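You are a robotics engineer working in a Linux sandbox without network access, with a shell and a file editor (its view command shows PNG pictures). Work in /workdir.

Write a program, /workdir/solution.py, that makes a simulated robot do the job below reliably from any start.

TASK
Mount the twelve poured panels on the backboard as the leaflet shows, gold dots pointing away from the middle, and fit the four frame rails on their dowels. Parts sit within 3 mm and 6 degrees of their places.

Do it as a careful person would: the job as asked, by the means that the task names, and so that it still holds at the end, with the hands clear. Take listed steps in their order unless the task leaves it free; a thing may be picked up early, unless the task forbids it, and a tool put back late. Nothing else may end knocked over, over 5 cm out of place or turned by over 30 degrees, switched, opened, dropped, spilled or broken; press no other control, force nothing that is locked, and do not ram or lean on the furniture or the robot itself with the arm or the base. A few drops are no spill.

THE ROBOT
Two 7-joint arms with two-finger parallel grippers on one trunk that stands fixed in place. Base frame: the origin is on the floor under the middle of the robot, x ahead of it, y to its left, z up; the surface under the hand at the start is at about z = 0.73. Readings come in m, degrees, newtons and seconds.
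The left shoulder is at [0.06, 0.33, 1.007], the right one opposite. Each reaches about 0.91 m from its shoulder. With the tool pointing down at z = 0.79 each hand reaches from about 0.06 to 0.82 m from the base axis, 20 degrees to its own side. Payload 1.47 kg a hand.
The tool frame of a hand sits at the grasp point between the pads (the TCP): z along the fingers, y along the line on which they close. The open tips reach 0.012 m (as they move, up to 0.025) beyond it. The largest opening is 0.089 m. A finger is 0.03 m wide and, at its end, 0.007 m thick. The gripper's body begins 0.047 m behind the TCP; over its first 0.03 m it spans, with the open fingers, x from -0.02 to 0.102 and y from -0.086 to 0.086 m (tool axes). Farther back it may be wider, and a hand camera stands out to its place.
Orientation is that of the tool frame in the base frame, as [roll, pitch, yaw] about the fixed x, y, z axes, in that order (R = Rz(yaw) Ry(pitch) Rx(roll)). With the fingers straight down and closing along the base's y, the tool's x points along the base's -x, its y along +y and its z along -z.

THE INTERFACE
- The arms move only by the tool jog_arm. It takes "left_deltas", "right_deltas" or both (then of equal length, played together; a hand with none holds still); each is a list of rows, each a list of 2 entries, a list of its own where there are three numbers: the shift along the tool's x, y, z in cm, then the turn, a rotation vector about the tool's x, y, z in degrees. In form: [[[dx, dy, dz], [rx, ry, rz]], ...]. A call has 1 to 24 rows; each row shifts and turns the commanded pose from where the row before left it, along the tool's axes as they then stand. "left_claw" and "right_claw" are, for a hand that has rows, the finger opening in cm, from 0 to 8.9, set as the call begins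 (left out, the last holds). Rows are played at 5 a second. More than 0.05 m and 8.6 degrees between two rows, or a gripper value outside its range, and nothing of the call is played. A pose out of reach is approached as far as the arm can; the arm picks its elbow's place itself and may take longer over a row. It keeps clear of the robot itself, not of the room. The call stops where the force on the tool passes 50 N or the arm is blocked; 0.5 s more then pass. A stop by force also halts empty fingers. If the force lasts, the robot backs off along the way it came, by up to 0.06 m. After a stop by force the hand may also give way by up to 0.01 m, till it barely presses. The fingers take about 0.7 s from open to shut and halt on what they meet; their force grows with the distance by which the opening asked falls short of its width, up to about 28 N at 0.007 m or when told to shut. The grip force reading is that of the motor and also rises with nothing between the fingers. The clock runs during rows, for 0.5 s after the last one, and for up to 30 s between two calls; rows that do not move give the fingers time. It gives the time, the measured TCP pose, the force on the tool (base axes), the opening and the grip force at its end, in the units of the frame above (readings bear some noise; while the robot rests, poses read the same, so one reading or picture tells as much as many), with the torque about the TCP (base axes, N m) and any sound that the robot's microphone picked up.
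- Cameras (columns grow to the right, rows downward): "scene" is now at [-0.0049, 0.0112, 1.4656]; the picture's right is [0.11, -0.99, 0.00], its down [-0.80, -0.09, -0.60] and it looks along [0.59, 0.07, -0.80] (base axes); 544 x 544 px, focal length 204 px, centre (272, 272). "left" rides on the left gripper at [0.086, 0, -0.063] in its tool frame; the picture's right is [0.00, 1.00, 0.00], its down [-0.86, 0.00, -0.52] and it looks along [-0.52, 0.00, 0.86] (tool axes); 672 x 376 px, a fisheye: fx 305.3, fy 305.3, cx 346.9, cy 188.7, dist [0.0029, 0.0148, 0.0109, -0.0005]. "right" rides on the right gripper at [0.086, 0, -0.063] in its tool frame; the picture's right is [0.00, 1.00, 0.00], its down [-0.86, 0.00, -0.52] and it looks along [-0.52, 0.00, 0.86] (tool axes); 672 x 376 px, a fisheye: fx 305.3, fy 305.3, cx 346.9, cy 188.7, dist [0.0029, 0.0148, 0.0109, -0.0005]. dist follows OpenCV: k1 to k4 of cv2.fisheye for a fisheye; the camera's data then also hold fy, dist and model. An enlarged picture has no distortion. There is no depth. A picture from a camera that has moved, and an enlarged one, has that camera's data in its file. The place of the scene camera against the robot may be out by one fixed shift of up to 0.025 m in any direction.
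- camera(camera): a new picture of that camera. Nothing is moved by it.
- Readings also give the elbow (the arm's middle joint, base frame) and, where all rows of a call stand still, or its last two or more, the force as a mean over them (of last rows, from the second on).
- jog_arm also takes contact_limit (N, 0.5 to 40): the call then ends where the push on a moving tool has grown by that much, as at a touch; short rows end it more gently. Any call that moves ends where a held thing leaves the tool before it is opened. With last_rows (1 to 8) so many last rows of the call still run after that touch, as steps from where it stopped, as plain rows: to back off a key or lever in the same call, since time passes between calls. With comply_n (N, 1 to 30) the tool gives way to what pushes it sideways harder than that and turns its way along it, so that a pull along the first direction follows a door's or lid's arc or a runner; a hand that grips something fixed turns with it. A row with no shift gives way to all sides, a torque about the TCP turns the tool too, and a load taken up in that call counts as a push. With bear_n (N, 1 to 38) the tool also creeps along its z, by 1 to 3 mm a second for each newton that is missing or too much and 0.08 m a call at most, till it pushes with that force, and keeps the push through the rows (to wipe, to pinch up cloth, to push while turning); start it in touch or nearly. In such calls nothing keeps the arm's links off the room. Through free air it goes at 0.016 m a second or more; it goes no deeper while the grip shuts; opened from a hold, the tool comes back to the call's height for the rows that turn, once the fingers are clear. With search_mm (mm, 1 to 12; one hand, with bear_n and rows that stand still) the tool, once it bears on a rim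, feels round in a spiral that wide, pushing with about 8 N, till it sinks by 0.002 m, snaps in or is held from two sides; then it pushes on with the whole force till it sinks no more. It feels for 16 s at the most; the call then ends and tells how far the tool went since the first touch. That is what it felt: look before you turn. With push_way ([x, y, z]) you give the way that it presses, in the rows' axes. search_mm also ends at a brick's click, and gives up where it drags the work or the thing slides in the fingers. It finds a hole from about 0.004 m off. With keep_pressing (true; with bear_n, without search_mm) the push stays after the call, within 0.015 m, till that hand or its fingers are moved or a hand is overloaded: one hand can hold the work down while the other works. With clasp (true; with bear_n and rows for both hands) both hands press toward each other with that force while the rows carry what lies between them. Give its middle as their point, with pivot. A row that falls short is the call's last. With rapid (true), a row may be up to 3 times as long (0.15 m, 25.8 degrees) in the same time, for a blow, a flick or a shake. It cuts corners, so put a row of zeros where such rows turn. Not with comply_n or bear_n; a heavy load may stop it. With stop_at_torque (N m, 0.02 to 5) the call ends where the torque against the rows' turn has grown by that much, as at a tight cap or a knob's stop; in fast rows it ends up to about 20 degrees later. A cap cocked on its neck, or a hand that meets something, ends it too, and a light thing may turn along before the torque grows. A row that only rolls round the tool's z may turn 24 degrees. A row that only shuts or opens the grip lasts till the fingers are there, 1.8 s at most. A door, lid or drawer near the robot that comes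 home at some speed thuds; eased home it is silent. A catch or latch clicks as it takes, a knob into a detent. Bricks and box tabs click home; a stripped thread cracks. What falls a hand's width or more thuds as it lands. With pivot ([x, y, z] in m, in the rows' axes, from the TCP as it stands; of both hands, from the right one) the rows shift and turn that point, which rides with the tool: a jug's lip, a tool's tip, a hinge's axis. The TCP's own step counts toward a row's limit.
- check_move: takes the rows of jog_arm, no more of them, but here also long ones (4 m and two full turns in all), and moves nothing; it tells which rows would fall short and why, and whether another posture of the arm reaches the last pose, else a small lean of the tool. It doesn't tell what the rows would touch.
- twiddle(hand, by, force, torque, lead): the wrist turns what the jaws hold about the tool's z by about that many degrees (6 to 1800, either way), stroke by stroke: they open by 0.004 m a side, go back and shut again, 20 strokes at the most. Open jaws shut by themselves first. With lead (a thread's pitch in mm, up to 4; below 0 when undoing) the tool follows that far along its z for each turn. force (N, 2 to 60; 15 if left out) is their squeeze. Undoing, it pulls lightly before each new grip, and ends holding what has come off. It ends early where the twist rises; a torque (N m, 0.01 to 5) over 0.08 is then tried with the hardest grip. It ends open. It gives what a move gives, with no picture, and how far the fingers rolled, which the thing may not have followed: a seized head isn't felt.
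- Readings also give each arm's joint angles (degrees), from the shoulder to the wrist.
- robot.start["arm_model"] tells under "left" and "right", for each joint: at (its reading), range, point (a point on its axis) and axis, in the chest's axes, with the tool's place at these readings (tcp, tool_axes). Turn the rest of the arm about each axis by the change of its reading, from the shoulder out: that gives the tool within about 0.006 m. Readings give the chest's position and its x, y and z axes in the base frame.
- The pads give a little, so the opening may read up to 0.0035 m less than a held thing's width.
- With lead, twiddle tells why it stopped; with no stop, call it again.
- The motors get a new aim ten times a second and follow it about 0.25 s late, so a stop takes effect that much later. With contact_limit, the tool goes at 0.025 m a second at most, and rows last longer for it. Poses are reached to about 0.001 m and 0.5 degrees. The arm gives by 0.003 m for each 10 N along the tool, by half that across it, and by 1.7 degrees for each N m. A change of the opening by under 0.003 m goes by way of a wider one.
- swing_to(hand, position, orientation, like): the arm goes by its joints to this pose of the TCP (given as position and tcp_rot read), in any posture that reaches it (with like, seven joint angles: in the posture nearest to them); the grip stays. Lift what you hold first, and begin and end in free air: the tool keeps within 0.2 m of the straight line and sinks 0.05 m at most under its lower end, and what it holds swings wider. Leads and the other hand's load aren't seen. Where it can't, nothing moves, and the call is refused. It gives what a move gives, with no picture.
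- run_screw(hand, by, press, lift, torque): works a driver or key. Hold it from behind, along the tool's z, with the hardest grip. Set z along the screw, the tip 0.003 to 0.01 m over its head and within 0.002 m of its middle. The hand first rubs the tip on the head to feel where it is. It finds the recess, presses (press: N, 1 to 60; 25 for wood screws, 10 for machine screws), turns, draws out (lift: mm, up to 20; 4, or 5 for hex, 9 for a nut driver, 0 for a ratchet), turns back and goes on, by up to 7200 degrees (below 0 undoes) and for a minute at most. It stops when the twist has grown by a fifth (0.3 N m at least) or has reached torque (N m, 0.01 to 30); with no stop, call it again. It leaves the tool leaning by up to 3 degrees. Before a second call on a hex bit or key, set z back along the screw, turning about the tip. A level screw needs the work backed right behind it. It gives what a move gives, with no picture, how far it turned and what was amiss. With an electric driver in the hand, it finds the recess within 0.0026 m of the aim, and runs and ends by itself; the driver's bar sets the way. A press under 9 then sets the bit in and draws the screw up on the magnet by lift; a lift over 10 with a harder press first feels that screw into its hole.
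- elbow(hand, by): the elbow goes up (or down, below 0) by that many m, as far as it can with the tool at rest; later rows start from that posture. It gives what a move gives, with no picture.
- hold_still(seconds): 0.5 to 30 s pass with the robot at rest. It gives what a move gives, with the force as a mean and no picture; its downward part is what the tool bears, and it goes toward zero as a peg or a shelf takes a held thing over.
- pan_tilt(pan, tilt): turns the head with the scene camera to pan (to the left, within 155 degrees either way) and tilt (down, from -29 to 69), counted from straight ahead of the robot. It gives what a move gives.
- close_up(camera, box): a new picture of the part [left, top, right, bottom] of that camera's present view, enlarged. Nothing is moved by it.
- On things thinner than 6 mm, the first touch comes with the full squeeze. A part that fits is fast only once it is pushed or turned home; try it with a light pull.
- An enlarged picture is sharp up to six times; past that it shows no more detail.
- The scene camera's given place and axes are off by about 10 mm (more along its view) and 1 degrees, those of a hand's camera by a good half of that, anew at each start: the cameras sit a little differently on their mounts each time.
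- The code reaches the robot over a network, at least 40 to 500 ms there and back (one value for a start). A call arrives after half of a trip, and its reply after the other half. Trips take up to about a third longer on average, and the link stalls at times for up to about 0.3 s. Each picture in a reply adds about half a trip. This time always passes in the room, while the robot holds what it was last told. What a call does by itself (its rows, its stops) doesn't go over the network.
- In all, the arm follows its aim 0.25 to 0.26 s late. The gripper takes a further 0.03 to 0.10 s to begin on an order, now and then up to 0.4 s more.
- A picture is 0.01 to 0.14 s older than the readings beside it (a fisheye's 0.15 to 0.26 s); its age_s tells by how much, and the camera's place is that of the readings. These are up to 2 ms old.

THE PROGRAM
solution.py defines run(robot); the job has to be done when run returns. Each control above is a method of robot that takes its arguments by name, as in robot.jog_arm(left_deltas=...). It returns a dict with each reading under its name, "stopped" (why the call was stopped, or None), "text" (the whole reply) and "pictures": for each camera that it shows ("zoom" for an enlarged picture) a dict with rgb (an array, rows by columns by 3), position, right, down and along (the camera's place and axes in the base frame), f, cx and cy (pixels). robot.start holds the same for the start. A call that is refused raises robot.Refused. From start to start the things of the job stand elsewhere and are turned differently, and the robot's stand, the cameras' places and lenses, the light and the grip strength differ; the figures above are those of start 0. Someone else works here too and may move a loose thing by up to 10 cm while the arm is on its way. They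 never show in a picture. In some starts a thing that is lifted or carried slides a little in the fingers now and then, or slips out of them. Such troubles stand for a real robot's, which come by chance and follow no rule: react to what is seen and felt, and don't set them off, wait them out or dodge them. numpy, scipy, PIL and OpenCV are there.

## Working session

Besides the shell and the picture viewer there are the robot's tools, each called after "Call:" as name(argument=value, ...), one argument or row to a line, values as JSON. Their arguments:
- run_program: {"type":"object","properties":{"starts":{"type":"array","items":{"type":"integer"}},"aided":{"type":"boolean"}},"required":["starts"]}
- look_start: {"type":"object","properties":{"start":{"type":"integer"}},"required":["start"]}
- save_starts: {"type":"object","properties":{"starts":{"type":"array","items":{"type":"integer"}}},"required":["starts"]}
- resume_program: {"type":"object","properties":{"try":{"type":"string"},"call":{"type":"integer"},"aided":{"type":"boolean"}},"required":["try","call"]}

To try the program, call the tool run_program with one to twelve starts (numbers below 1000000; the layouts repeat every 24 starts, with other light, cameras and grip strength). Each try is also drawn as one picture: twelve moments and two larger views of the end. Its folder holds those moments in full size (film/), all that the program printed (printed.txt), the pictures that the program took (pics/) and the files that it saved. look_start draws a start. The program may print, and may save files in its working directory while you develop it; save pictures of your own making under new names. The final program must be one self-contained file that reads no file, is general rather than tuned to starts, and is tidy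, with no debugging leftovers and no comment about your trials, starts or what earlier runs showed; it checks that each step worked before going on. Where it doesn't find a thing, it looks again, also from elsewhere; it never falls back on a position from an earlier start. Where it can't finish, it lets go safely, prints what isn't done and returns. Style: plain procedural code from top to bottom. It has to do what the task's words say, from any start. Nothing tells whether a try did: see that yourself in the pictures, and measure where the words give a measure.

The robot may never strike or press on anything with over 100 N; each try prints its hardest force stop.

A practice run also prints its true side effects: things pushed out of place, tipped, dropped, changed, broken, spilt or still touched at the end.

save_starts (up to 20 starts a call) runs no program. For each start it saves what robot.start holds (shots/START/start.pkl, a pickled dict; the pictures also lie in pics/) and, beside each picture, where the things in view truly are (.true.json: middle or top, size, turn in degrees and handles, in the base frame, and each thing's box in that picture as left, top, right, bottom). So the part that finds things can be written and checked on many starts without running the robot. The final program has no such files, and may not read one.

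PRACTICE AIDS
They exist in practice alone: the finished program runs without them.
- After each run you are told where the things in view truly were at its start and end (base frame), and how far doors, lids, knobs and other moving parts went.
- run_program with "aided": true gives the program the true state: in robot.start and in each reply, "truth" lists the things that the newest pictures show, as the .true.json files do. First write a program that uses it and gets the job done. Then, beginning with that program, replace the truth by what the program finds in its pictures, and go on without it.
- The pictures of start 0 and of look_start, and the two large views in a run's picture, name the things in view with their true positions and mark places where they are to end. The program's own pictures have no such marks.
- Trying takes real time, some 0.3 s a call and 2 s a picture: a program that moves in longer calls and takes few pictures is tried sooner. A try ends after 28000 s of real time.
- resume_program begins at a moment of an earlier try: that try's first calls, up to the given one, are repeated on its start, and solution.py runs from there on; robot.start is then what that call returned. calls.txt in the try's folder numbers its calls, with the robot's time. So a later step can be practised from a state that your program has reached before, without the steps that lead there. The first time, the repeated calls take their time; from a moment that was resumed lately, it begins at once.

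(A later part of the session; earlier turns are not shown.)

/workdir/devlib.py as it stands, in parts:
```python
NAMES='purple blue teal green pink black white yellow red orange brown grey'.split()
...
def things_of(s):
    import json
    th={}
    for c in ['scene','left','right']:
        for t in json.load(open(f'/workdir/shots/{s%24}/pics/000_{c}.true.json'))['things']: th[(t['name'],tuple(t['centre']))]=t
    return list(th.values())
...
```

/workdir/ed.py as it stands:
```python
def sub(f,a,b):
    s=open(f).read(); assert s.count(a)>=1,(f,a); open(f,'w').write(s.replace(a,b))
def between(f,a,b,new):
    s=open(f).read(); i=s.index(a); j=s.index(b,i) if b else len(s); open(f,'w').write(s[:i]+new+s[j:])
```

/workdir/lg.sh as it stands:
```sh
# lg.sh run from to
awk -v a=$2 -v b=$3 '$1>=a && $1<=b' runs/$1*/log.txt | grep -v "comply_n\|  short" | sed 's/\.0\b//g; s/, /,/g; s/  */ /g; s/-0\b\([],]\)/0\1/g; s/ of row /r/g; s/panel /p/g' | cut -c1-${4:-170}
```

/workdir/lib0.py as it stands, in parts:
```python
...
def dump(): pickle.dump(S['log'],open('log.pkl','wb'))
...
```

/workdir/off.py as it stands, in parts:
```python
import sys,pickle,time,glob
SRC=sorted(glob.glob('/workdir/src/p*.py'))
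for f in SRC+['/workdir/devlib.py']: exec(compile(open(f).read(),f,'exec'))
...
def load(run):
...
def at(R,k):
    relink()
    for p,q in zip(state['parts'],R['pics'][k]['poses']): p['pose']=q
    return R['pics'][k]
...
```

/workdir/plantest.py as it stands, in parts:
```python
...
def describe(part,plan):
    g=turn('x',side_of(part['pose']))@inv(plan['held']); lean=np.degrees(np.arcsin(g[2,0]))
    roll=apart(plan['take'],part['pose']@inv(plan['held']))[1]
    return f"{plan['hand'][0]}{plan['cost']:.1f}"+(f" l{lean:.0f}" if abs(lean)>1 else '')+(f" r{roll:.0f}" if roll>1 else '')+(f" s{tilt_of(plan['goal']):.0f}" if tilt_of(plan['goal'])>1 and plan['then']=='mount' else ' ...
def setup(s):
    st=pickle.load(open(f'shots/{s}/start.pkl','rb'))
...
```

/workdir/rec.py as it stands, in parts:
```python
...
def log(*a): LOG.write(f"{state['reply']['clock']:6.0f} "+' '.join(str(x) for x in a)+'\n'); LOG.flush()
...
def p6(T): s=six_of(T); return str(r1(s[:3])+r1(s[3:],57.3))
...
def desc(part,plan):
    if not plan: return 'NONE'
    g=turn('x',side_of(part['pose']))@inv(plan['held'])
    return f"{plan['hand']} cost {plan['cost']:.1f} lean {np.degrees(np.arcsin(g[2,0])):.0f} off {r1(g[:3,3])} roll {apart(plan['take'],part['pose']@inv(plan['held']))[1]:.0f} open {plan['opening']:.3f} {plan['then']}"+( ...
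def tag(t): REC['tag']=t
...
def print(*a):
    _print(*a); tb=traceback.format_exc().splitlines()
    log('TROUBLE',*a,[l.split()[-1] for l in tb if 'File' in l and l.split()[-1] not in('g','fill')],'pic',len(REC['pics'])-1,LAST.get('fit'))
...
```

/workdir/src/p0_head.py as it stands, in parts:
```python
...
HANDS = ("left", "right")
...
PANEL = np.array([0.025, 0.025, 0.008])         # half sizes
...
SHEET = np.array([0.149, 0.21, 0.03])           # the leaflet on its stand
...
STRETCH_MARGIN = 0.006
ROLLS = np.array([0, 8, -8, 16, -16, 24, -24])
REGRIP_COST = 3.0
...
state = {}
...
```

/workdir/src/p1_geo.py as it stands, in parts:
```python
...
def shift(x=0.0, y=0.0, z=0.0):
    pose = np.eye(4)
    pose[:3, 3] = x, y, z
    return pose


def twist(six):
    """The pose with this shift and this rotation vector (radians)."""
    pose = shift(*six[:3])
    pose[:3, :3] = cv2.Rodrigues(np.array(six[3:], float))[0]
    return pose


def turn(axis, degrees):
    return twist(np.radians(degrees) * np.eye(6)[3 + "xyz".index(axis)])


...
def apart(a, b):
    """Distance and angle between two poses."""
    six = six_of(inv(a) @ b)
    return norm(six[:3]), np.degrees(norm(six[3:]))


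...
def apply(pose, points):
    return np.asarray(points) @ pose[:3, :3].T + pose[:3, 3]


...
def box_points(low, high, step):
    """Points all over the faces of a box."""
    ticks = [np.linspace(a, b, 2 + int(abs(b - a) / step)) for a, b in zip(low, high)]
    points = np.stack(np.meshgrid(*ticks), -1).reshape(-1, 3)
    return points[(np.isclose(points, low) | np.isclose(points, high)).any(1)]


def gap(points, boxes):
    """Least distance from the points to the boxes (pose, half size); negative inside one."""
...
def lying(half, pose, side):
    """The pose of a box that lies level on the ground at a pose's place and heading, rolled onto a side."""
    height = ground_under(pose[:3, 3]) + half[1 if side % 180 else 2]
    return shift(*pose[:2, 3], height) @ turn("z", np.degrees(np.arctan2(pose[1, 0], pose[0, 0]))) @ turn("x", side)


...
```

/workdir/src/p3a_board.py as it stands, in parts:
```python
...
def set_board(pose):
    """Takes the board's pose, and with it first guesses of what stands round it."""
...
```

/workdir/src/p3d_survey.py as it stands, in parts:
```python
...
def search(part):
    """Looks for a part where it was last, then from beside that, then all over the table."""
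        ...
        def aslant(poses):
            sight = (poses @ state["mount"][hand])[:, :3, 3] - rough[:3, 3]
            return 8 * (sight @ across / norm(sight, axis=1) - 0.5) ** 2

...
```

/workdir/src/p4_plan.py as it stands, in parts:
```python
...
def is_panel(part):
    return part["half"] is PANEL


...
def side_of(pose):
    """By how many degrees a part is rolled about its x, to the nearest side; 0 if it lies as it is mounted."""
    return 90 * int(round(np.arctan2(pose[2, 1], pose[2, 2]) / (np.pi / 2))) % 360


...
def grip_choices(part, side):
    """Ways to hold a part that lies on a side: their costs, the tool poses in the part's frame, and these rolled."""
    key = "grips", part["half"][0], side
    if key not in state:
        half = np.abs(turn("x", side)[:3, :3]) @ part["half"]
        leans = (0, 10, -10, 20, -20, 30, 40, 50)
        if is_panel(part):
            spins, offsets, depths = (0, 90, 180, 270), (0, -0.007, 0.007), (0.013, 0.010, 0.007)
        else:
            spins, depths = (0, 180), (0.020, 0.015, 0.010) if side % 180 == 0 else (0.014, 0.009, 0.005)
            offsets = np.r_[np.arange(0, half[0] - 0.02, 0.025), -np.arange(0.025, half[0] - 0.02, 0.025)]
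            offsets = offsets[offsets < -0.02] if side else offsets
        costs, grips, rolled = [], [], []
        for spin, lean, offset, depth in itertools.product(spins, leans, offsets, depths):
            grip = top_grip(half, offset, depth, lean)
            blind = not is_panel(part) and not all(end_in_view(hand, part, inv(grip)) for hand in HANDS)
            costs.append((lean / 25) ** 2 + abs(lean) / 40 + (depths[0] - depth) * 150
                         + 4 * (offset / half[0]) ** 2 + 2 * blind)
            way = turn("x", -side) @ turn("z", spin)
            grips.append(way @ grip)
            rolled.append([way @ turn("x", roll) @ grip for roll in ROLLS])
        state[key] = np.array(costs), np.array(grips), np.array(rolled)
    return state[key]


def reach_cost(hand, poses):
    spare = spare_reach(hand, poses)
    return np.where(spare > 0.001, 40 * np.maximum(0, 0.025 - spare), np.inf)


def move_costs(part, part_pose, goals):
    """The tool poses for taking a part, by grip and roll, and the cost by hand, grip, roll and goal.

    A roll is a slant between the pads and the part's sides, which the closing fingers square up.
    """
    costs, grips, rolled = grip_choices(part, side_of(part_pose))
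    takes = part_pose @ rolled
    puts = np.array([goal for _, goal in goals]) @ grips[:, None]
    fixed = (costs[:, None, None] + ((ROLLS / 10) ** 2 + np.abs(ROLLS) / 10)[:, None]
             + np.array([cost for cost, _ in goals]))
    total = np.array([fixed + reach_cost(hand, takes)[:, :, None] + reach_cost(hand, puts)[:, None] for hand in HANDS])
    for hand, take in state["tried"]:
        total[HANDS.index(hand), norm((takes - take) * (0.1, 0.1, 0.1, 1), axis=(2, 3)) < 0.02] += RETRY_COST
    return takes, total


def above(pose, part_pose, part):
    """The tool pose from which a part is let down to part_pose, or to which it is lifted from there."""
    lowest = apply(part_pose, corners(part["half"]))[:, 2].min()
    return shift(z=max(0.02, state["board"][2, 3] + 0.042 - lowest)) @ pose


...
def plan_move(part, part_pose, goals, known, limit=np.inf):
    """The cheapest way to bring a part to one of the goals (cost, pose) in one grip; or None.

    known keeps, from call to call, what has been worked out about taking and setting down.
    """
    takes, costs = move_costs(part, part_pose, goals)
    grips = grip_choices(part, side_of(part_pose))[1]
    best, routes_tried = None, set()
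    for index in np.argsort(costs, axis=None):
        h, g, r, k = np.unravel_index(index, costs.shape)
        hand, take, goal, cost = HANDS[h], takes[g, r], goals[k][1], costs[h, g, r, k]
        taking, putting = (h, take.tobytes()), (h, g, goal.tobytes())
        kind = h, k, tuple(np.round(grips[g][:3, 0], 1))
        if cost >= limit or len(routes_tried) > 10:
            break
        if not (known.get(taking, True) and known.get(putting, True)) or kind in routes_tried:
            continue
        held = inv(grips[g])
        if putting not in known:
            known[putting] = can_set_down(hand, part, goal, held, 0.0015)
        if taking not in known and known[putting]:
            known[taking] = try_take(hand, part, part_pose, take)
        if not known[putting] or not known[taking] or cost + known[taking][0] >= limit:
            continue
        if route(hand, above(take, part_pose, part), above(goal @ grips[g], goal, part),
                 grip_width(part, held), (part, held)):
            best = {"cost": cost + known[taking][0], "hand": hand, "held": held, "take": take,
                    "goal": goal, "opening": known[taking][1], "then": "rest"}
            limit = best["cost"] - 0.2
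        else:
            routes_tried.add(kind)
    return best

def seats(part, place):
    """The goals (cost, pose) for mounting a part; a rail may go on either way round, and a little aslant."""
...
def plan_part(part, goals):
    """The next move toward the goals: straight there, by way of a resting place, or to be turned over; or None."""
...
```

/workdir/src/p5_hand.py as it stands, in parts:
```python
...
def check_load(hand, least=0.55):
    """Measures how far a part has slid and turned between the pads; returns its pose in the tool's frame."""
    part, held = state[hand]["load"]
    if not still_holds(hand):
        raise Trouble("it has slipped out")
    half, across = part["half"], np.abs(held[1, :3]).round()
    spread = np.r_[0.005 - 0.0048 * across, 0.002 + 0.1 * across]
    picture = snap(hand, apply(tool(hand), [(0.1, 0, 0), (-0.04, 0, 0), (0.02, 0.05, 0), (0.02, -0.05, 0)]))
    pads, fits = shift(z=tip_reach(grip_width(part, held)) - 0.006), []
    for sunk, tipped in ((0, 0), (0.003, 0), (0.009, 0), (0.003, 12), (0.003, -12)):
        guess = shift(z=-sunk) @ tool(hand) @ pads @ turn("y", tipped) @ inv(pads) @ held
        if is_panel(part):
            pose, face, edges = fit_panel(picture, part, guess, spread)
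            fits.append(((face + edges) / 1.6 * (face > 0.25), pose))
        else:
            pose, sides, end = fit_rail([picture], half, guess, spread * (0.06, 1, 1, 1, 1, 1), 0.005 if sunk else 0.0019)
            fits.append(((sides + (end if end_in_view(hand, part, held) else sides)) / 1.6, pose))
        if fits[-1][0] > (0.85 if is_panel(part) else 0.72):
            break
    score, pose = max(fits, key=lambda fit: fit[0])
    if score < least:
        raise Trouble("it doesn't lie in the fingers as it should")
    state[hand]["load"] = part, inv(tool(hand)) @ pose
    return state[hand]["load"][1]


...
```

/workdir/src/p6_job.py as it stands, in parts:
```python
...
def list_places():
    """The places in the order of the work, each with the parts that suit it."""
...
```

```bash
cd /workdir; export OMP_NUM_THREADS=1 OPENBLAS_NUM_THREADS=1
cat > t1.py <<'E'
from ed import *
f='src/p4_plan.py'
sub(f,'''    """Ways to hold a part that lies on a side: their costs, the tool poses in the part's frame, and these rolled."""
''','''    """Ways to hold a part that lies on a side: costs, and tool poses in the part's frame before and after closing.

    These are listed by grip and roll. A roll is a slant between the pads and the part's sides;
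    the closing fingers square up a rail, while a panel stays aslant.
    """
''')
sub(f,'''        costs, grips, rolled = [], [], []
''','''        costs, rolled = [], []
''')
between(f,'''            costs.append((lean / 25)''','def reach_cost','''            costs.append((lean / 25) ** 2 + abs(lean) / 40 + (depths[0] - depth) * 150 + 4 * (offset / half[0]) ** 2
                         + 2 * blind + (ROLLS / 10) ** 2 + np.abs(ROLLS) / 10)
            rolled.append([turn("x", -side) @ turn("z", spin) @ turn("x", roll) @ grip for roll in ROLLS])
        rolled = np.array(rolled)
        state[key] = np.array(costs), rolled, rolled if is_panel(part) else rolled[:, :1]
    return state[key]


''')
between(f,'''    """The tool poses for taking a part, by grip''','''    for hand, take in state["tried"]''','''    """The tool poses for taking a part, by grip and roll, and the cost by hand, grip, roll and goal."""
    costs, before, after = grip_choices(part, side_of(part_pose))
    takes = part_pose @ before
    puts = np.array([goal for _, goal in goals]) @ after[:, :, None]
    fixed = costs[..., None] + np.array([cost for cost, _ in goals])
    total = np.array([fixed + reach_cost(hand, takes)[..., None] + reach_cost(hand, puts) for hand in HANDS])
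''')
sub(f,'''    grips = grip_choices(part, side_of(part_pose))[1]
''','''    grips = np.broadcast_to(grip_choices(part, side_of(part_pose))[2], takes.shape)
''')
sub(f,'''        hand, take, goal, cost = HANDS[h], takes[g, r], goals[k][1], costs[h, g, r, k]
        taking, putting = (h, take.tobytes()), (h, g, goal.tobytes())
        kind = h, k, tuple(np.round(grips[g][:3, 0], 1))
''','''        hand, take, grip, goal, cost = HANDS[h], takes[g, r], grips[g, r], goals[k][1], costs[h, g, r, k]
        taking, putting = (h, take.tobytes()), (h, grip.tobytes(), goal.tobytes())
        kind = h, k, tuple(np.round(grip[:3, 0], 1))
''')
sub(f,'held = inv(grips[g])','held = inv(grip)')
sub(f,'above(goal @ grips[g], goal, part)','above(goal @ grip, goal, part)')
sub('src/p5_hand.py','''    spread = np.r_[0.005 - 0.0048 * across, 0.002 + 0.1 * across]
''','''    slant = norm(held[1, :3] * (1 - across)) * is_panel(part)
    spread = np.r_[0.005 - 0.0048 * across + 0.01 * slant, 0.002 + 0.1 * across + 0.3 * slant]
''')
sub('src/p0_head.py','ROLLS = np.array([0, 8, -8, 16, -16, 24, -24])','ROLLS = np.array([0, 8, -8, 16, -16, 24, -24])')
sub('rec.py',"roll {apart(plan['take'],part['pose']@inv(plan['held']))[1]:.0f}","roll {np.degrees(np.arcsin(np.sort(np.abs((inv(plan['take'])@part['pose'])[1,:3]))[1])):.0f}")
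E
python t1.py; cat plantest.py
```

```text
exec(open('off.py').read())
boards=pickle.load(open('boards.pkl','rb'))
def describe(part,plan):
    g=turn('x',side_of(part['pose']))@inv(plan['held']); lean=np.degrees(np.arcsin(g[2,0]))
    roll=apart(plan['take'],part['pose']@inv(plan['held']))[1]
    return f"{plan['hand'][0]}{plan['cost']:.1f}"+(f" l{lean:.0f}" if abs(lean)>1 else '')+(f" r{roll:.0f}" if roll>1 else '')+(f" s{tilt_of(plan['goal']):.0f}" if tilt_of(plan['goal'])>1 and plan['then']=='mount' else '')+('' if is_panel(part) else f" o{g[0,3]*1000:.0f} h{g[2,3]*1000:.0f}")+('' if plan['then']=='mount' else ' '+plan['then'])
def setup(s):
    st=pickle.load(open(f'shots/{s}/start.pkl','rb'))
    state.clear(); state.update(reply=dict(st),felt=[],tried=[]); learn_arms(st); learn_cameras(st)
    B=shift(*boards[s],0.751); fake_world(things_of(s),B); set_board(B); return B
def one(s):
    B=setup(s); out=[]; t0=time.time()
    P=state['parts']; jobs=[(P[k],B@shift(*CELLS[k])@shift(z=0.008)) for k in range(12)]
    L=sorted([p for p in P if p['name']=='long'],key=lambda p:-p['pose'][1,3]); Sh=sorted([p for p in P if p['name']=='short'],key=lambda p:-p['pose'][1,3])
    jobs+=[(L[0],B@shift(0.108,0,0.014)@turn('z',90)),(Sh[0],B@shift(0,0.14,0.014)),(Sh[1],B@shift(0,-0.14,0.014)),(L[1],B@shift(-0.108,0,0.014)@turn('z',90))]
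    for part,place in jobs:
        d=[]
        for k in range(3):
            plan=plan_part(part,seats(part,place))
            if not plan: d.append('NONE!!!'); break
            d.append(describe(part,plan)); part['pose']=plan['goal']
            if plan['then']!='rest': break
        if len(d)>1 or not plan or plan['cost']>(2.5 if is_panel(part) else 3.5) or plan['then']!='mount': out.append(part['name']+':'+' > '.join(d))
        part['pose']=place
    return f"{s} {np.round(boards[s],2)} {time.time()-t0:.0f}s "+'; '.join(out)
if __name__=='__main__':
    import multiprocessing as mp
    with mp.Pool(2) as pool:
        for r in pool.imap(one,list(map(int,sys.argv[1:]))): print(r,flush=True)
```

```bash
cd /workdir; export OMP_NUM_THREADS=1 OPENBLAS_NUM_THREADS=1
cat > t1.py <<'E'
from ed import *
f='src/p4_plan.py'
between(f,'''            costs.append((lean / 25)''','''            rolled.append''','''            bite = depth - half[1] * np.tan(np.radians(np.abs(ROLLS)))
            costs.append((lean / 25) ** 2 + abs(lean) / 40 + (ROLLS / 10) ** 2 + np.abs(ROLLS) / 20 + 2 * blind
                         + 4 * (offset / half[0]) ** 2 + np.where(bite > 0.0045, 150 * (depths[0] - bite), np.inf))
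''')
sub('plantest.py',"roll=apart(plan['take'],part['pose']@inv(plan['held']))[1]","roll=np.degrees(np.arcsin(np.sort(np.abs((inv(plan['take'])@part['pose'])[1,:3]))[1]))")
E
python t1.py; time python plantest.py $(seq 0 23) | cut -c1-260
```

```text
0 [0.5  0.05] 7s 
1 [0.64 0.1 ] 11s purple:r0.0 rest > l0.1; teal:l4.0 l40; green:l3.7 l-20 r8 rest > r0.4 l-10
2 [0.5  0.05] 7s 
3 [0.55 0.05] 6s 
4 [0.6  0.15] 14s purple:r8.8 l49 r8 rest > l0.0; pink:r2.6 l30; white:r1.1 l-20 rest > l0.0
5 [0.64 0.  ] 8s teal:r1.8 l20 rest > r0.4 l10; long:l4.4 l-20 o-78 h33
6 [0.7 0. ] 13s purple:r1.1 l-20 rest > l0.5 l-10; teal:r3.7 l30; green:l3.8 l30; white:r8.2 l49 r8 rest > r0.3; long:l12.7 l-20 s8 o-128 h33; short:l5.6 l-20 r8 o-53 h33
7 [0.6  0.15] 13s purple:l4.0 l-20 r8
8 [0.7 0. ] 15s purple:l3.8 l30; blue:NONE!!!; teal:r2.9 l10 r8; green:l2.0 rest > r0.5 l-10; yellow:l3.3 l30 rest > r0.0; long:l12.7 l-20 s8 o-128 h33; short:r5.5 r16 o-25 h29
9 [0.6  0.05] 18s purple:r5.2 l50; yellow:l2.6 l-20 rest > r0.0
10 [0.64 0.  ] 15s purple:r1.1 l20 rest > l0.0; orange:r2.9 l20; brown:l3.4 l20 r8; long:l4.4 l-20 o-78 h33
11 [0.64 0.1 ] 8s purple:r0.0 rest > l0.1; pink:r2.9 l30; white:r4.9 l-20 r8; brown:l3.1 l30
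12 [0.7 0.1] 13s purple:l2.9 l30; teal:r5.1 l40 rest > l1.2 l-10; green:l3.4 l-20 r8; pink:NONE!!!; long:l11.6 l-10 s8 o127 h31
13 [0.64 0.  ] 20s blue:NONE!!!; white:r5.3 l50 rest > r0.0; long:l4.4 l-20 o78 h33
14 [0.64 0.1 ] 23s purple:r6.1 l-20 r8 rest > l0.0; blue:l6.7 l40 r8 rest > l0.0; red:l4.2 l-20 r8
15 [0.55 0.05] 7s 
16 [0.5 0.1] 16s purple:r1.9 l-10 rest > l0.0
17 [0.64 0.1 ] 9s purple:l4.0 l-20 r8; green:l4.1 l-10 r8; pink:r2.5 l30; long:l2.7 o-75 h29 turn over
18 [0.5  0.05] 6s 
19 [0.5 0.1] 9s 
20 [0.6  0.05] 5s short:r0.3 o25 h20 turn over
21 [0.6  0.15] 6s pink:r2.6 l30
22 [0.64 0.05] 9s pink:r2.2 l30 rest > l0.0; long:l3.6 l-10 o77 h31; short:l3.4 l10 r8 o23 h27 turn over
23 [0.64 0.  ] 9s purple:r3.1 l30; blue:l2.2 l30 rest > l0.4 l10; green:l3.1 l30; yellow:l2.2 l-20 rest > l0.4 l-10; long:l4.4 l-20 o78 h33
real	2m16.230s
user	4m20.097s
sys	0m0.567s
```

```bash
cd /workdir; export OMP_NUM_THREADS=1 OPENBLAS_NUM_THREADS=1
sed 's#/workdir/src/#/workdir/src_v3/#' off.py > off_old.py; sed 's/off.py/off_old.py/' plantest.py > plantest_old.py; python plantest_old.py 8 12 13 4 6| cut -c1-260; grep -n "def fake_world" -A16 devlib.py; for r in 013_start60 014_start60 012_start32 017_start109; do sh lg.sh $r 0 5000 200 2>/dev/null | grep -A1 "NONE\|ROOM"; done
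```

```text
8 [0.7 0. ] 14s purple:l3.8 l30; blue:l11.9 l-20 r24 rest > l1.5 l10; teal:r3.0 l10 r8; green:l2.0 rest > r0.5 l10; yellow:l3.3 l30 rest > r0.0; long:l12.7 l-20 s8 o128 h33; short:r5.9 r16 o-25 h29
12 [0.7 0.1] 11s purple:l2.9 l30; teal:r4.0 l40 rest > l1.2 l-10; green:l3.4 l20 r8; pink:NONE!!!; long:l11.6 l-10 s8 o-127 h31
13 [0.64 0.  ] 16s blue:NONE!!!; white:r6.5 l-10 r16; long:l4.4 l-20 o-78 h33
4 [0.6  0.15] 14s purple:r6.3 l-10 r16 rest > l0.0; pink:r2.6 l30; white:r1.1 l-20 rest > l0.0
6 [0.7 0. ] 9s purple:r1.1 l20 rest > l0.5 l-10; teal:r3.6 l-20 r8; green:l3.8 l30; white:r8.1 l50 r8; long:l12.7 l-20 s8 o-128 h33; short:l5.8 l-20 r8 o-53 h33
13:def fake_world(things,board):
14-    state['board']=board
15-    state['furniture']={'table':(board@shift(0.1,0,-0.021-0.2),np.array([0.36,0.6,0.2])),
16-      'mat':(board@shift(-0.055,0,-0.0155),np.array([0.17,0.44,0.0055])),
17-      'board':(board@shift(z=-0.005),BOARD),
18-      'leaflet':(board@shift(0.15,0,-0.021)@turn('y',25)@shift(0.05,0,0.12),np.array([0.05,0.21,0.12])),
19-      'wall':(board@shift(y=-1.13),np.array([2,0.5,2]))}
20-    parts=[]
21-    for n in NAMES:
22-        t=[t for t in things if t['name'].startswith(n)][0]
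23-        parts.append({'name':n,'half':PANEL,'pose':true_pose(t,board)})
24-    for t in things:
25-        if 'rail' in t['name']: parts.append({'name':t['name'].split()[0],'half':LONG_RAIL if 'long' in t['name'] else SHORT_RAIL,'pose':true_pose(t,board)})
26-    state['parts']=parts
27-def things_of(s):
28-    import json
29-    th={}
 1003 PLAN rail [483.2,-188.2,754.3,0,-0.2,81.7] NONE 606s
 1003 ROOM rail [804.9,99.7,763.9,4.8,-5,-89.6] left cost 6.3 lean -20 off [-128.4,0,32.6] roll 0 open 0.032 rest [-154.9,82,4,0,0,-90]
 1046 see 100 [-0.1,-0.3,-0.3,-0.4,0.1,0.1] [0.9,0.7]
--
 1066 PLAN rail [483,-188.9,754.8,-0.1,-0.1,81.7] NONE 551s
 1066 ROOM rail [804.6,99.7,763.5,4.6,-4.6,-89.6] left cost 8.1 lean -20 off [-128.4,0,32.6] roll 8 open 0.028 rest [-212,225.5,4,0,0,-90]
 1108 TROUBLE the far rail: it isn't where it was ['advance','come_to','see_again'] pic 103 [0.8,0.5]
```

```bash
cd /workdir; export OMP_NUM_THREADS=1 OPENBLAS_NUM_THREADS=1
sh lg.sh 016_start80 150 330 200 | grep -A3 "PLAN p2r1"; sh lg.sh 014_start60 0 2000 200 | grep -A2 "PLAN p1r2"; sh lg.sh 014_start54 0 2000 200 | grep -A2 "PLAN p3r2"; sh lg.sh 014_start52 0 2000 200 | grep -A2 "PLAN p1r1"; grep -n "def true_pose" -A12 devlib.py
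```

```text
 243 PLAN p2r1 [834.2,265.4,747.4,13,10.8,106.4] left cost 4.4 lean 40 off [0,4.9,22] roll 0 open 0.064 mount slant 0 0s
 251 see 25 [0,-0.8,-0.9,-0.3,-1,0.5] [0.9,1]
 265 load 26 [0.5,0,0,-0.1,-0.6,0.1] [0.6,0.9] 0.0501
 271 load 27 [0,0.1,0.6,0,-1.6,0] [0.6,1] 0.0501
 434 PLAN p1r2 [825.8,-117.6,749.1,34.6,0.9,173.9] right cost 5.5 lean 50 off [5.8,0,21] roll 0 open 0.064 rest [-196,-29.4,-2,0,0,180] 1s
 451 see 44 [-0.8,0.2,0.2,-2.5,6.5,0.7] [0.9,0.9]
 461 load 45 [0.4,0,3.6,0,-5,0] [0.6,0.8] 0.0504
--
 473 PLAN p1r2 [732,-66.5,765,3.3,1.1,-179.9] left cost 3 lean 20 off [0,-2.6,21.4] roll 8 open 0.066 mount slant 0 0s
 488 see 47 [0.5,3.4,3.6,27.3,-1.7,-0.5] [0.9,0.9]
 502 load 48 [-1.5,0.3,3,0,-2.9,0.1] [0.8,0.4] 0.0511
--
 528 PLAN p1r2 [694.8,196.8,760,-3.6,1,0] left cost 0.3 lean -0 off [0,0,17.6] roll 0 open 0.060 mount slant 0 0s
 536 see 52 [-0.1,-0.4,-0.7,2.9,-1,0.1] [0.8,1]
 536 DONE p1r2 ['[-0.4,0.3,0.6,-0.7,0,0.1]']
 605 PLAN p3r2 [847.5,-275.2,751.3,1.1,11.3,60.2] right cost 7.1 lean 30 off [-3.8,0,22.1] roll 16 open 0.066 mount slant 0 0s
 622 see 57 [3.3,-1.1,-6.9,2.8,-3.7,0.6] [0.9,0.9]
 629 jog_arm {'contact_limit': 5} stopped in row 9 (right hand): the force on the tool changed by as much as was asked; the commanded pose now l F [-0.8,-0.1,1.1] z 0.7706 
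--
 687 PLAN p3r2 [848.6,-273.7,745.7,4.3,9.6,60.5] right cost 4.6 lean 30 off [0,10.8,22.1] roll 8 open 0.066 rest [34.7,-264.2,-2,0,0,180] 1s
 717 see 66 [0,-0.7,-1.3,0.7,-0.4,-0.2] [0.8,1]
 732 load 67 [-0.5,0.2,2.1,0,0.4,0] [0.6,0.8] 0.0507
--
 750 PLAN p3r2 [728.6,-264.8,749.5,0.7,-0.5,179.6] right cost 0.3 lean -0 off [0,0,17.6] roll 0 open 0.064 mount slant 0 0s
 757 see 70 [-0.5,0.7,0,0.1,0.7,0] [0.8,1]
 767 load 71 [0.4,0.3,0.7,0,-0.9,0] [0.6,0.8] 0.05
 162 PLAN p1r1 [737.6,-118.9,745.1,13.1,11,90.1] right cost 1.1 lean 20 off [0,2.6,21.4] roll 0 open 0.064 rest [-170.4,-117.4,-2,0,0,-90] 3s
 200 see 20 [0,-0.1,0.2,-0.5,0.7,-0.2] [0.9,1]
 211 TROUBLE p1r1: the fingers didn't close on it ['advance','pick_up','close_on'] pic 20 None
--
 220 PLAN p1r1 [795.1,-127.9,739.9,1.3,-1,92.5] right cost 1.1 lean 20 off [0,2.6,21.4] roll 0 open 0.064 rest [-170.4,-117.4,-2,0,0,-90] 1s
 227 see 22 [-0.5,0.2,-1.9,-0.9,1.8,0.2] [0.8,1]
 240 load 23 [-0.4,-0.4,0.7,0,-1.3,0] [0.7,0.8] 0.05
--
 258 PLAN p1r1 [424.7,32.6,751,0.9,-2.5,-90] left cost 0 lean -0 off [0,0,17.6] roll 0 open 0.064 mount slant 0 0s
 269 see 26 [-0.6,0.2,-2.1,-1.9,1.1,-0.4] [0.9,1]
 282 load 27 [0.4,0,-0.5,0,0,0] [0.8,0.9] 0.05
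2:def true_pose(t,board):
3-    T=shift(*t['centre']); rail='rail' in t['name']
4-    if t['tilt']>80 and rail: return T@turn('z',t['yaw'])@turn('x',90)
5-    R=turn('z',t['yaw']+(0 if rail else 90))
6-    if t['tilt']:
7-        x,y=np.array(t['centre'][:2])-board[:2,3]
8-        ex=np.array([x-0.115,y-0.44,-y-0.44,-x-0.225]); w=np.exp(ex/0.004); w/=w.sum()
9-        d=np.array([w[0]-w[3],w[1]-w[2],0]); d/=norm(d)
10-        if rail: d=R[:3,0]*np.sign(R[:3,0]@d)
11-        R=twist(np.r_[0,0,0,np.cross([0,0,1],d)*np.radians(t['tilt'])])@R
12-    return T@R
13-def fake_world(things,board):
14-    state['board']=board
```

```bash
cd /workdir; export OMP_NUM_THREADS=1 OPENBLAS_NUM_THREADS=1
cat > meas.py <<'E'
exec(open('off.py').read())
import re,json
M={}
for d in sorted(glob.glob('runs/01[3467]*')):
    n=int(d.split('start')[-1])%24; L=open(d+'/log.txt').read().splitlines(); got={}
    T=things_of(n)
    for i,l in enumerate(L):
        m=re.search(r'PLAN panel (\d) of row (\d) (\[.*?\])',l)
        if not m: continue
        k=(int(m[2])-1)*4+int(m[1])-1
        if k in got: continue
        f=lambda s:twist(np.array(json.loads(s))/[1000,1000,1000,57.3,57.3,57.3])
        pose=f(m[3]); s=re.search(r' see \d+ (\[.*?\])',L[i+1]) if i+1<len(L) else None
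        if s: pose=pose@f(s[1])
        t=[t for t in T if t['name'].startswith(NAMES[k])][0]
        got[k]=pose if norm(pose[:3,3]-t['centre'])<0.006 else None
    M.setdefault(n,{}).update({k:v for k,v in got.items() if v is not None})
pickle.dump(M,open('measured.pkl','wb')); print({n:len(v) for n,v in sorted(M.items())})
E
python meas.py
python - <<'E'
from ed import *
sub('plantest.py',"set_board(B); return B","set_board(B)\n    for k,v in MEAS.get(s,{}).items(): state['parts'][k]['pose']=v\n    return B")
sub('plantest.py',"def describe","MEAS=pickle.load(open('measured.pkl','rb'))\ndef describe")
sub('plantest.py',"(2.5 if is_panel(part) else 3.5)","(4 if is_panel(part) else 5)")
sub('plantest.py',"if len(d)>1 or not plan or plan['cost']>","if not plan or any(float(x.split()[0][1:])>4 for x in d) or plan['cost']>")
E
python plantest.py $(seq 0 23) | cut -c1-260
```

```text
{1: 12, 2: 12, 4: 12, 5: 12, 6: 12, 7: 12, 8: 12, 9: 12, 10: 12, 11: 12, 12: 12, 13: 12, 14: 12, 15: 12, 16: 12, 17: 12, 18: 12, 19: 12, 20: 12, 21: 12, 22: 11, 23: 12}
0 [0.5  0.05] 6s 
1 [0.64 0.1 ] 11s teal:l4.0 l40
2 [0.5  0.05] 7s 
3 [0.55 0.05] 5s 
4 [0.6  0.15] 13s purple:r8.7 l49 r8 rest > l0.0
5 [0.64 0.  ] 6s long:l4.4 l-20 o-78 h33
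6 [0.7 0. ] 11s white:r8.5 l49 r8 rest > r0.3; long:l12.7 l-20 s8 o-128 h33; short:l5.6 l-20 r8 o-53 h33
7 [0.6  0.15] 12s 
8 [0.7 0. ] 14s blue:NONE!!!; long:l12.7 l-20 s8 o-128 h33; short:r5.5 r16 o-25 h29
9 [0.6  0.05] 16s purple:r5.2 l50
10 [0.64 0.  ] 12s long:l4.4 l-20 o-78 h33
11 [0.64 0.1 ] 8s white:r4.1 l-20 r8 rest > l0.0
12 [0.7 0.1] 14s teal:r5.4 l40 rest > l1.2 l-10; pink:NONE!!!; long:l11.6 l-10 s8 o127 h31
13 [0.64 0.  ] 17s blue:NONE!!!; white:r6.1 l50 rest > r0.0; long:l4.4 l-20 o78 h33
14 [0.64 0.1 ] 26s purple:r6.3 l-20 r8 rest > l0.0; blue:l6.6 l40 r8 rest > l0.0; red:l4.1 l-20 r8
15 [0.55 0.05] 8s 
16 [0.5 0.1] 16s 
17 [0.64 0.1 ] 10s green:l4.1 l10 r8; long:l2.7 o-75 h29 turn over
18 [0.5  0.05] 6s 
19 [0.5 0.1] 19s 
20 [0.6  0.05] 6s short:r0.3 o25 h20 turn over
21 [0.6  0.15] 6s 
22 [0.64 0.05] 10s short:l3.4 l10 r8 o23 h27 turn over
23 [0.64 0.  ] 9s long:l4.4 l-20 o78 h33
```

```bash
cd /workdir; export OMP_NUM_THREADS=1 OPENBLAS_NUM_THREADS=1
cat > t.py <<'E'
exec(open('plantest.py').read().split("if __name__")[0])
for run,k,i in (('016_start80',25,1),('017_start109',25,1)):
    R=load(run); at(R,k); state['places']=list_places(); part=state['parts'][i]; n=R['n']%24
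    print(p6(state['board']),p6(inv(state['board'])@state['furniture']['leaflet'][0]))
    for name,pose in (('survey',part['pose']),('hover',MEAS[n][i])):
        part['pose']=pose; plan=plan_part(part,seats(part,state['places'][i]['pose']))
        print(run,name,p6(pose),plan and describe(part,plan))
    rng=np.random.default_rng(0); out=[]
    for t in range(10):
        part['pose']=MEAS[n][i]@twist(rng.normal(size=6)*[0.001,0.001,0.0015,0.03,0.03,0.01]); plan=plan_part(part,seats(part,state['places'][i]['pose'])); out.append(plan and describe(part,plan))
    print(out)
E
python t.py
```

```text
[694.9, -0.1, 751.5, 0.0, -0.0, -0.1] [271.2, 1.0, 98.1, -1.5, -59.7, -2.2]
016_start80 survey [834.2, 265.4, 747.4, 13.0, 10.8, 106.4] l4.4 l40
016_start80 hover [834.7, 265.6, 746.3, 13.8, 9.8, 106.8] l4.4 l40
['l4.4 l40', 'l4.4 l40', 'l4.4 l40', 'l4.7 l40', 'l4.4 l40', 'l4.5 l40', 'l4.9 l40', 'l4.4 l40', 'l4.4 l40', 'l4.6 l40']
[645.1, -0.1, 750.8, 0.0, 0.0, 0.1] [276.0, 30.7, 99.2, -0.4, -59.9, -0.7]
017_start109 survey [774.4, 227.2, 750.0, -32.1, 1.7, -165.6] l3.6 l40 rest
017_start109 hover [775.1, 227.5, 747.6, -30.9, 3.4, -165.7] l3.6 l40 rest
['l3.6 l40 rest', 'l3.6 l40 rest', 'l3.6 l40 rest', 'l3.6 l40 rest', 'l3.6 l40 rest', 'l3.6 l40 rest', 'l3.6 l40 rest', 'l2.5 l30 rest', 'l3.6 l40 rest', 'l3.6 l40 rest']
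```

```bash
cd /workdir; export OMP_NUM_THREADS=1 OPENBLAS_NUM_THREADS=1
cat >> meas.py <<'E'
LF={}
for d in sorted(glob.glob('runs/01[3467]*')):
    m=re.search(r'leaflet (\[.*?\])',open(d+'/log.txt').read())
    if m: LF[int(d.split('start')[-1])%24]=twist(np.array(json.loads(m[1]))/[1000,1000,1000,57.3,57.3,57.3])
pickle.dump(LF,open('leaflets.pkl','wb'))
for n,v in sorted(LF.items()): print(n,p6(v),end='; ')
E
python meas.py | tail -1
python - <<'E'
from ed import *
sub('plantest.py',"    for k,v in MEAS.get(s,{}).items(): state['parts'][k]['pose']=v\n","""    rng=np.random.default_rng(SEED*100+s)
    for k,v in MEAS.get(s,{}).items(): state['parts'][k]['pose']=v@twist(rng.normal(size=6)*[0.001,0.001,0.0015,0.025,0.025,0.01]*(SEED>0))
    state['furniture']['leaflet']=B@LF.get(s,LF[8]),SHEET
""")
sub('plantest.py',"def describe","import os; SEED=int(os.environ.get('SEED',0)); LF=pickle.load(open('leaflets.pkl','rb'))\ndef describe")
E
for s in 0 1 2; do SEED=$s python plantest.py 1 4 6 8 9 11 12 13 14 17 | cut -c1-220 | sed 's/; long.*//'; done
```

```text
1 [295.8, -16.3, 98.8, 0.5, -59.8, 0.8]; 2 [297.6, 21.5, 99.2, 0.6, -60.0, 0.9]; 4 [289.0, -5.0, 98.9, -2.6, -59.9, -4.4]; 5 [288.9, -58.4, 99.3, 5.0, -59.8, 9.2]; 6 [247.0, -10.0, 99.2, 0.7, -59.9, 1.1]; 7 [274.0, 1.2, 98.4, -0.2, -59.9, 0.0]; 8 [271.2, 1.0, 98.1, -1.5, -59.7, -2.2]; 9 [293.5, -116.1, 99.3, 0.2, -60.0, 0.4]; 10 [251.6, 26.8, 99.0, 1.1, -59.9, 2.1]; 11 [251.2, -32.2, 98.9, -0.4, -59.8, -0.7]; 12 [287.1, 59.7, 98.8, 2.5, -59.9, 4.4]; 13 [276.0, 30.7, 99.2, -0.4, -59.9, -0.7]; 14 [297.4, 17.7, 98.2, 2.4, -59.7, 4.4]; 15 [297.3, -4.7, 98.8, -1.4, -60.0, -2.3]; 16 [279.9, 19.9, 99.3, 2.2, -59.9, 3.7]; 17 [274.3, -6.9, 99.2, -1.1, -59.9, -1.5]; 18 [295.7, -124.5, 99.6, -5.4, -59.8, -9.1]; 19 [292.8, -86.6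, 99.4, -0.9, -60.0, -1.5]; 20 [259.8, 83.6, 98.8, -2.0, -59.8, -3.2]; 21 [296.3, -89.1, 98.6, 0.2, -59.9, 0.6]; 22 [270.8, -11.0, 98.5, -1.4, -59.9, -2.0]; 23 [261.3, -23.9, 98.9, -1.6, -59.9, -2.6]; 1 [0.64 0.1 ] 6s 
4 [0.6  0.15] 7s 
6 [0.7 0. ] 11s white:r5.8 l50 rest > r0.3
8 [0.7 0. ] 8s blue:l4.4 l40
9 [0.6  0.05] 5s 
11 [0.64 0.1 ] 6s white:r4.2 l20 r8
12 [0.7 0.1] 12s teal:r5.5 l30 r8 rest > l1.4 l-20; pink:r5.2 l40 rest > l0.0
13 [0.64 0.  ] 6s long:l4.4 l-20 o78 h33
14 [0.64 0.1 ] 7s 
17 [0.64 0.1 ] 8s green:l4.1 l10 r8
1 [0.64 0.1 ] 8s 
4 [0.6  0.15] 9s 
6 [0.7 0. ] 13s blue:l4.3 l20 r8; white:r5.6 l50 rest > r0.3
8 [0.7 0. ] 10s blue:l4.9 l40
9 [0.6  0.05] 7s 
11 [0.64 0.1 ] 8s white:r4.8 l20 r8
12 [0.7 0.1] 12s teal:r5.5 l40 rest > l1.2 l-10; pink:r5.0 l40 rest > l0.0
13 [0.64 0.  ] 8s long:l4.4 l-20 o78 h33
14 [0.64 0.1 ] 8s 
17 [0.64 0.1 ] 8s long:l2.7 o-75 h29 turn over
1 [0.64 0.1 ] 8s 
4 [0.6  0.15] 10s 
6 [0.7 0. ] 13s white:r5.7 l30 r8 rest > r0.3
8 [0.7 0. ] 10s purple:l4.3 l30; blue:l4.4 l40
9 [0.6  0.05] 8s 
11 [0.64 0.1 ] 11s white:r4.8 l30 r8 rest > l0.0
12 [0.7 0.1] 19s teal:r5.5 l30 r8 rest > l1.4 l-20; pink:r5.5 l40 rest > l0.0
13 [0.64 0.  ] 10s long:l4.4 l-20 o78 h33
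14 [0.64 0.1 ] 9s 
17 [0.64 0.1 ] 11s green:l4.2 l-10 r8
```

```bash
cd /workdir; export OMP_NUM_THREADS=1 OPENBLAS_NUM_THREADS=1
cat > t.py <<'E'
exec(open('plantest.py').read().split("if __name__")[0])
def row(a):
    s,x=a; B=setup(s); part=state['parts'][0]; state['parts']=[part]; out=''
    for y in np.arange(0.62,-0.5,-0.07):
        n=0
        for yaw in (0,15,30,45,60,75):
            part['pose']=lying(PANEL,shift(x,y,0)@turn('z',yaw),0)
            if gap(apply(part['pose'],box_points(-PANEL,PANEL,0.01))+(0,0,0.001),list(state['furniture'].values()))<0: continue
            n+= plan_move(part,part['pose'],[(0,B@shift(-0.17,0.25*np.sign(y+1e-6),-0.002)@turn('z',k)) for k in (0,90,180,270)],{}) is None
        out+=f"{n or '.':>3}"
    return f"{s} {x:.2f} {out}"
import multiprocessing as mp
print('         '+''.join(f"{y*100:3.0f}" for y in np.arange(0.62,-0.5,-0.07)))
with mp.Pool(2) as pool: print('\n'.join(pool.map(row,[(s,x) for s in (8,14) for x in (0.92,0.89,0.86,0.83,0.80,0.77,0.74)],1)))
E
time python t.py
```

```text
          62 55 48 41 34 27 20 13  6 -1 -8-15-22-29-36-43
8 0.92   6  6  6  4  2  5  .  .  .  .  .  .  .  4  2  4
8 0.89   6  3  .  .  .  .  .  .  .  .  .  .  .  .  .  .
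8 0.86   .  .  .  .  .  .  .  .  .  .  .  .  .  .  .  .
8 0.83   .  .  .  .  .  .  .  .  .  .  .  .  .  .  .  .
8 0.80   .  .  .  .  .  .  .  .  .  .  .  .  .  .  .  .
8 0.77   .  .  .  .  .  .  .  .  .  .  .  .  .  .  .  .
8 0.74   .  .  .  .  .  .  .  .  .  .  .  .  .  .  .  .
14 0.92   6  6  6  5  2  .  .  .  .  .  .  6  4  2  4  5
14 0.89   6  3  1  .  .  .  .  .  .  .  .  2  .  .  .  1
14 0.86   .  .  .  .  .  .  .  .  .  .  .  .  .  .  .  .
14 0.83   .  .  .  .  .  .  .  .  .  .  .  .  .  .  .  .
14 0.80   .  .  .  .  .  .  .  .  .  .  .  .  .  .  .  .
14 0.77   .  .  .  .  .  .  .  .  .  .  .  .  .  .  .  .
14 0.74   .  .  .  .  .  .  .  .  .  .  .  .  .  .  .  .
real	2m11.928s
user	4m9.938s
sys	0m0.198s
```

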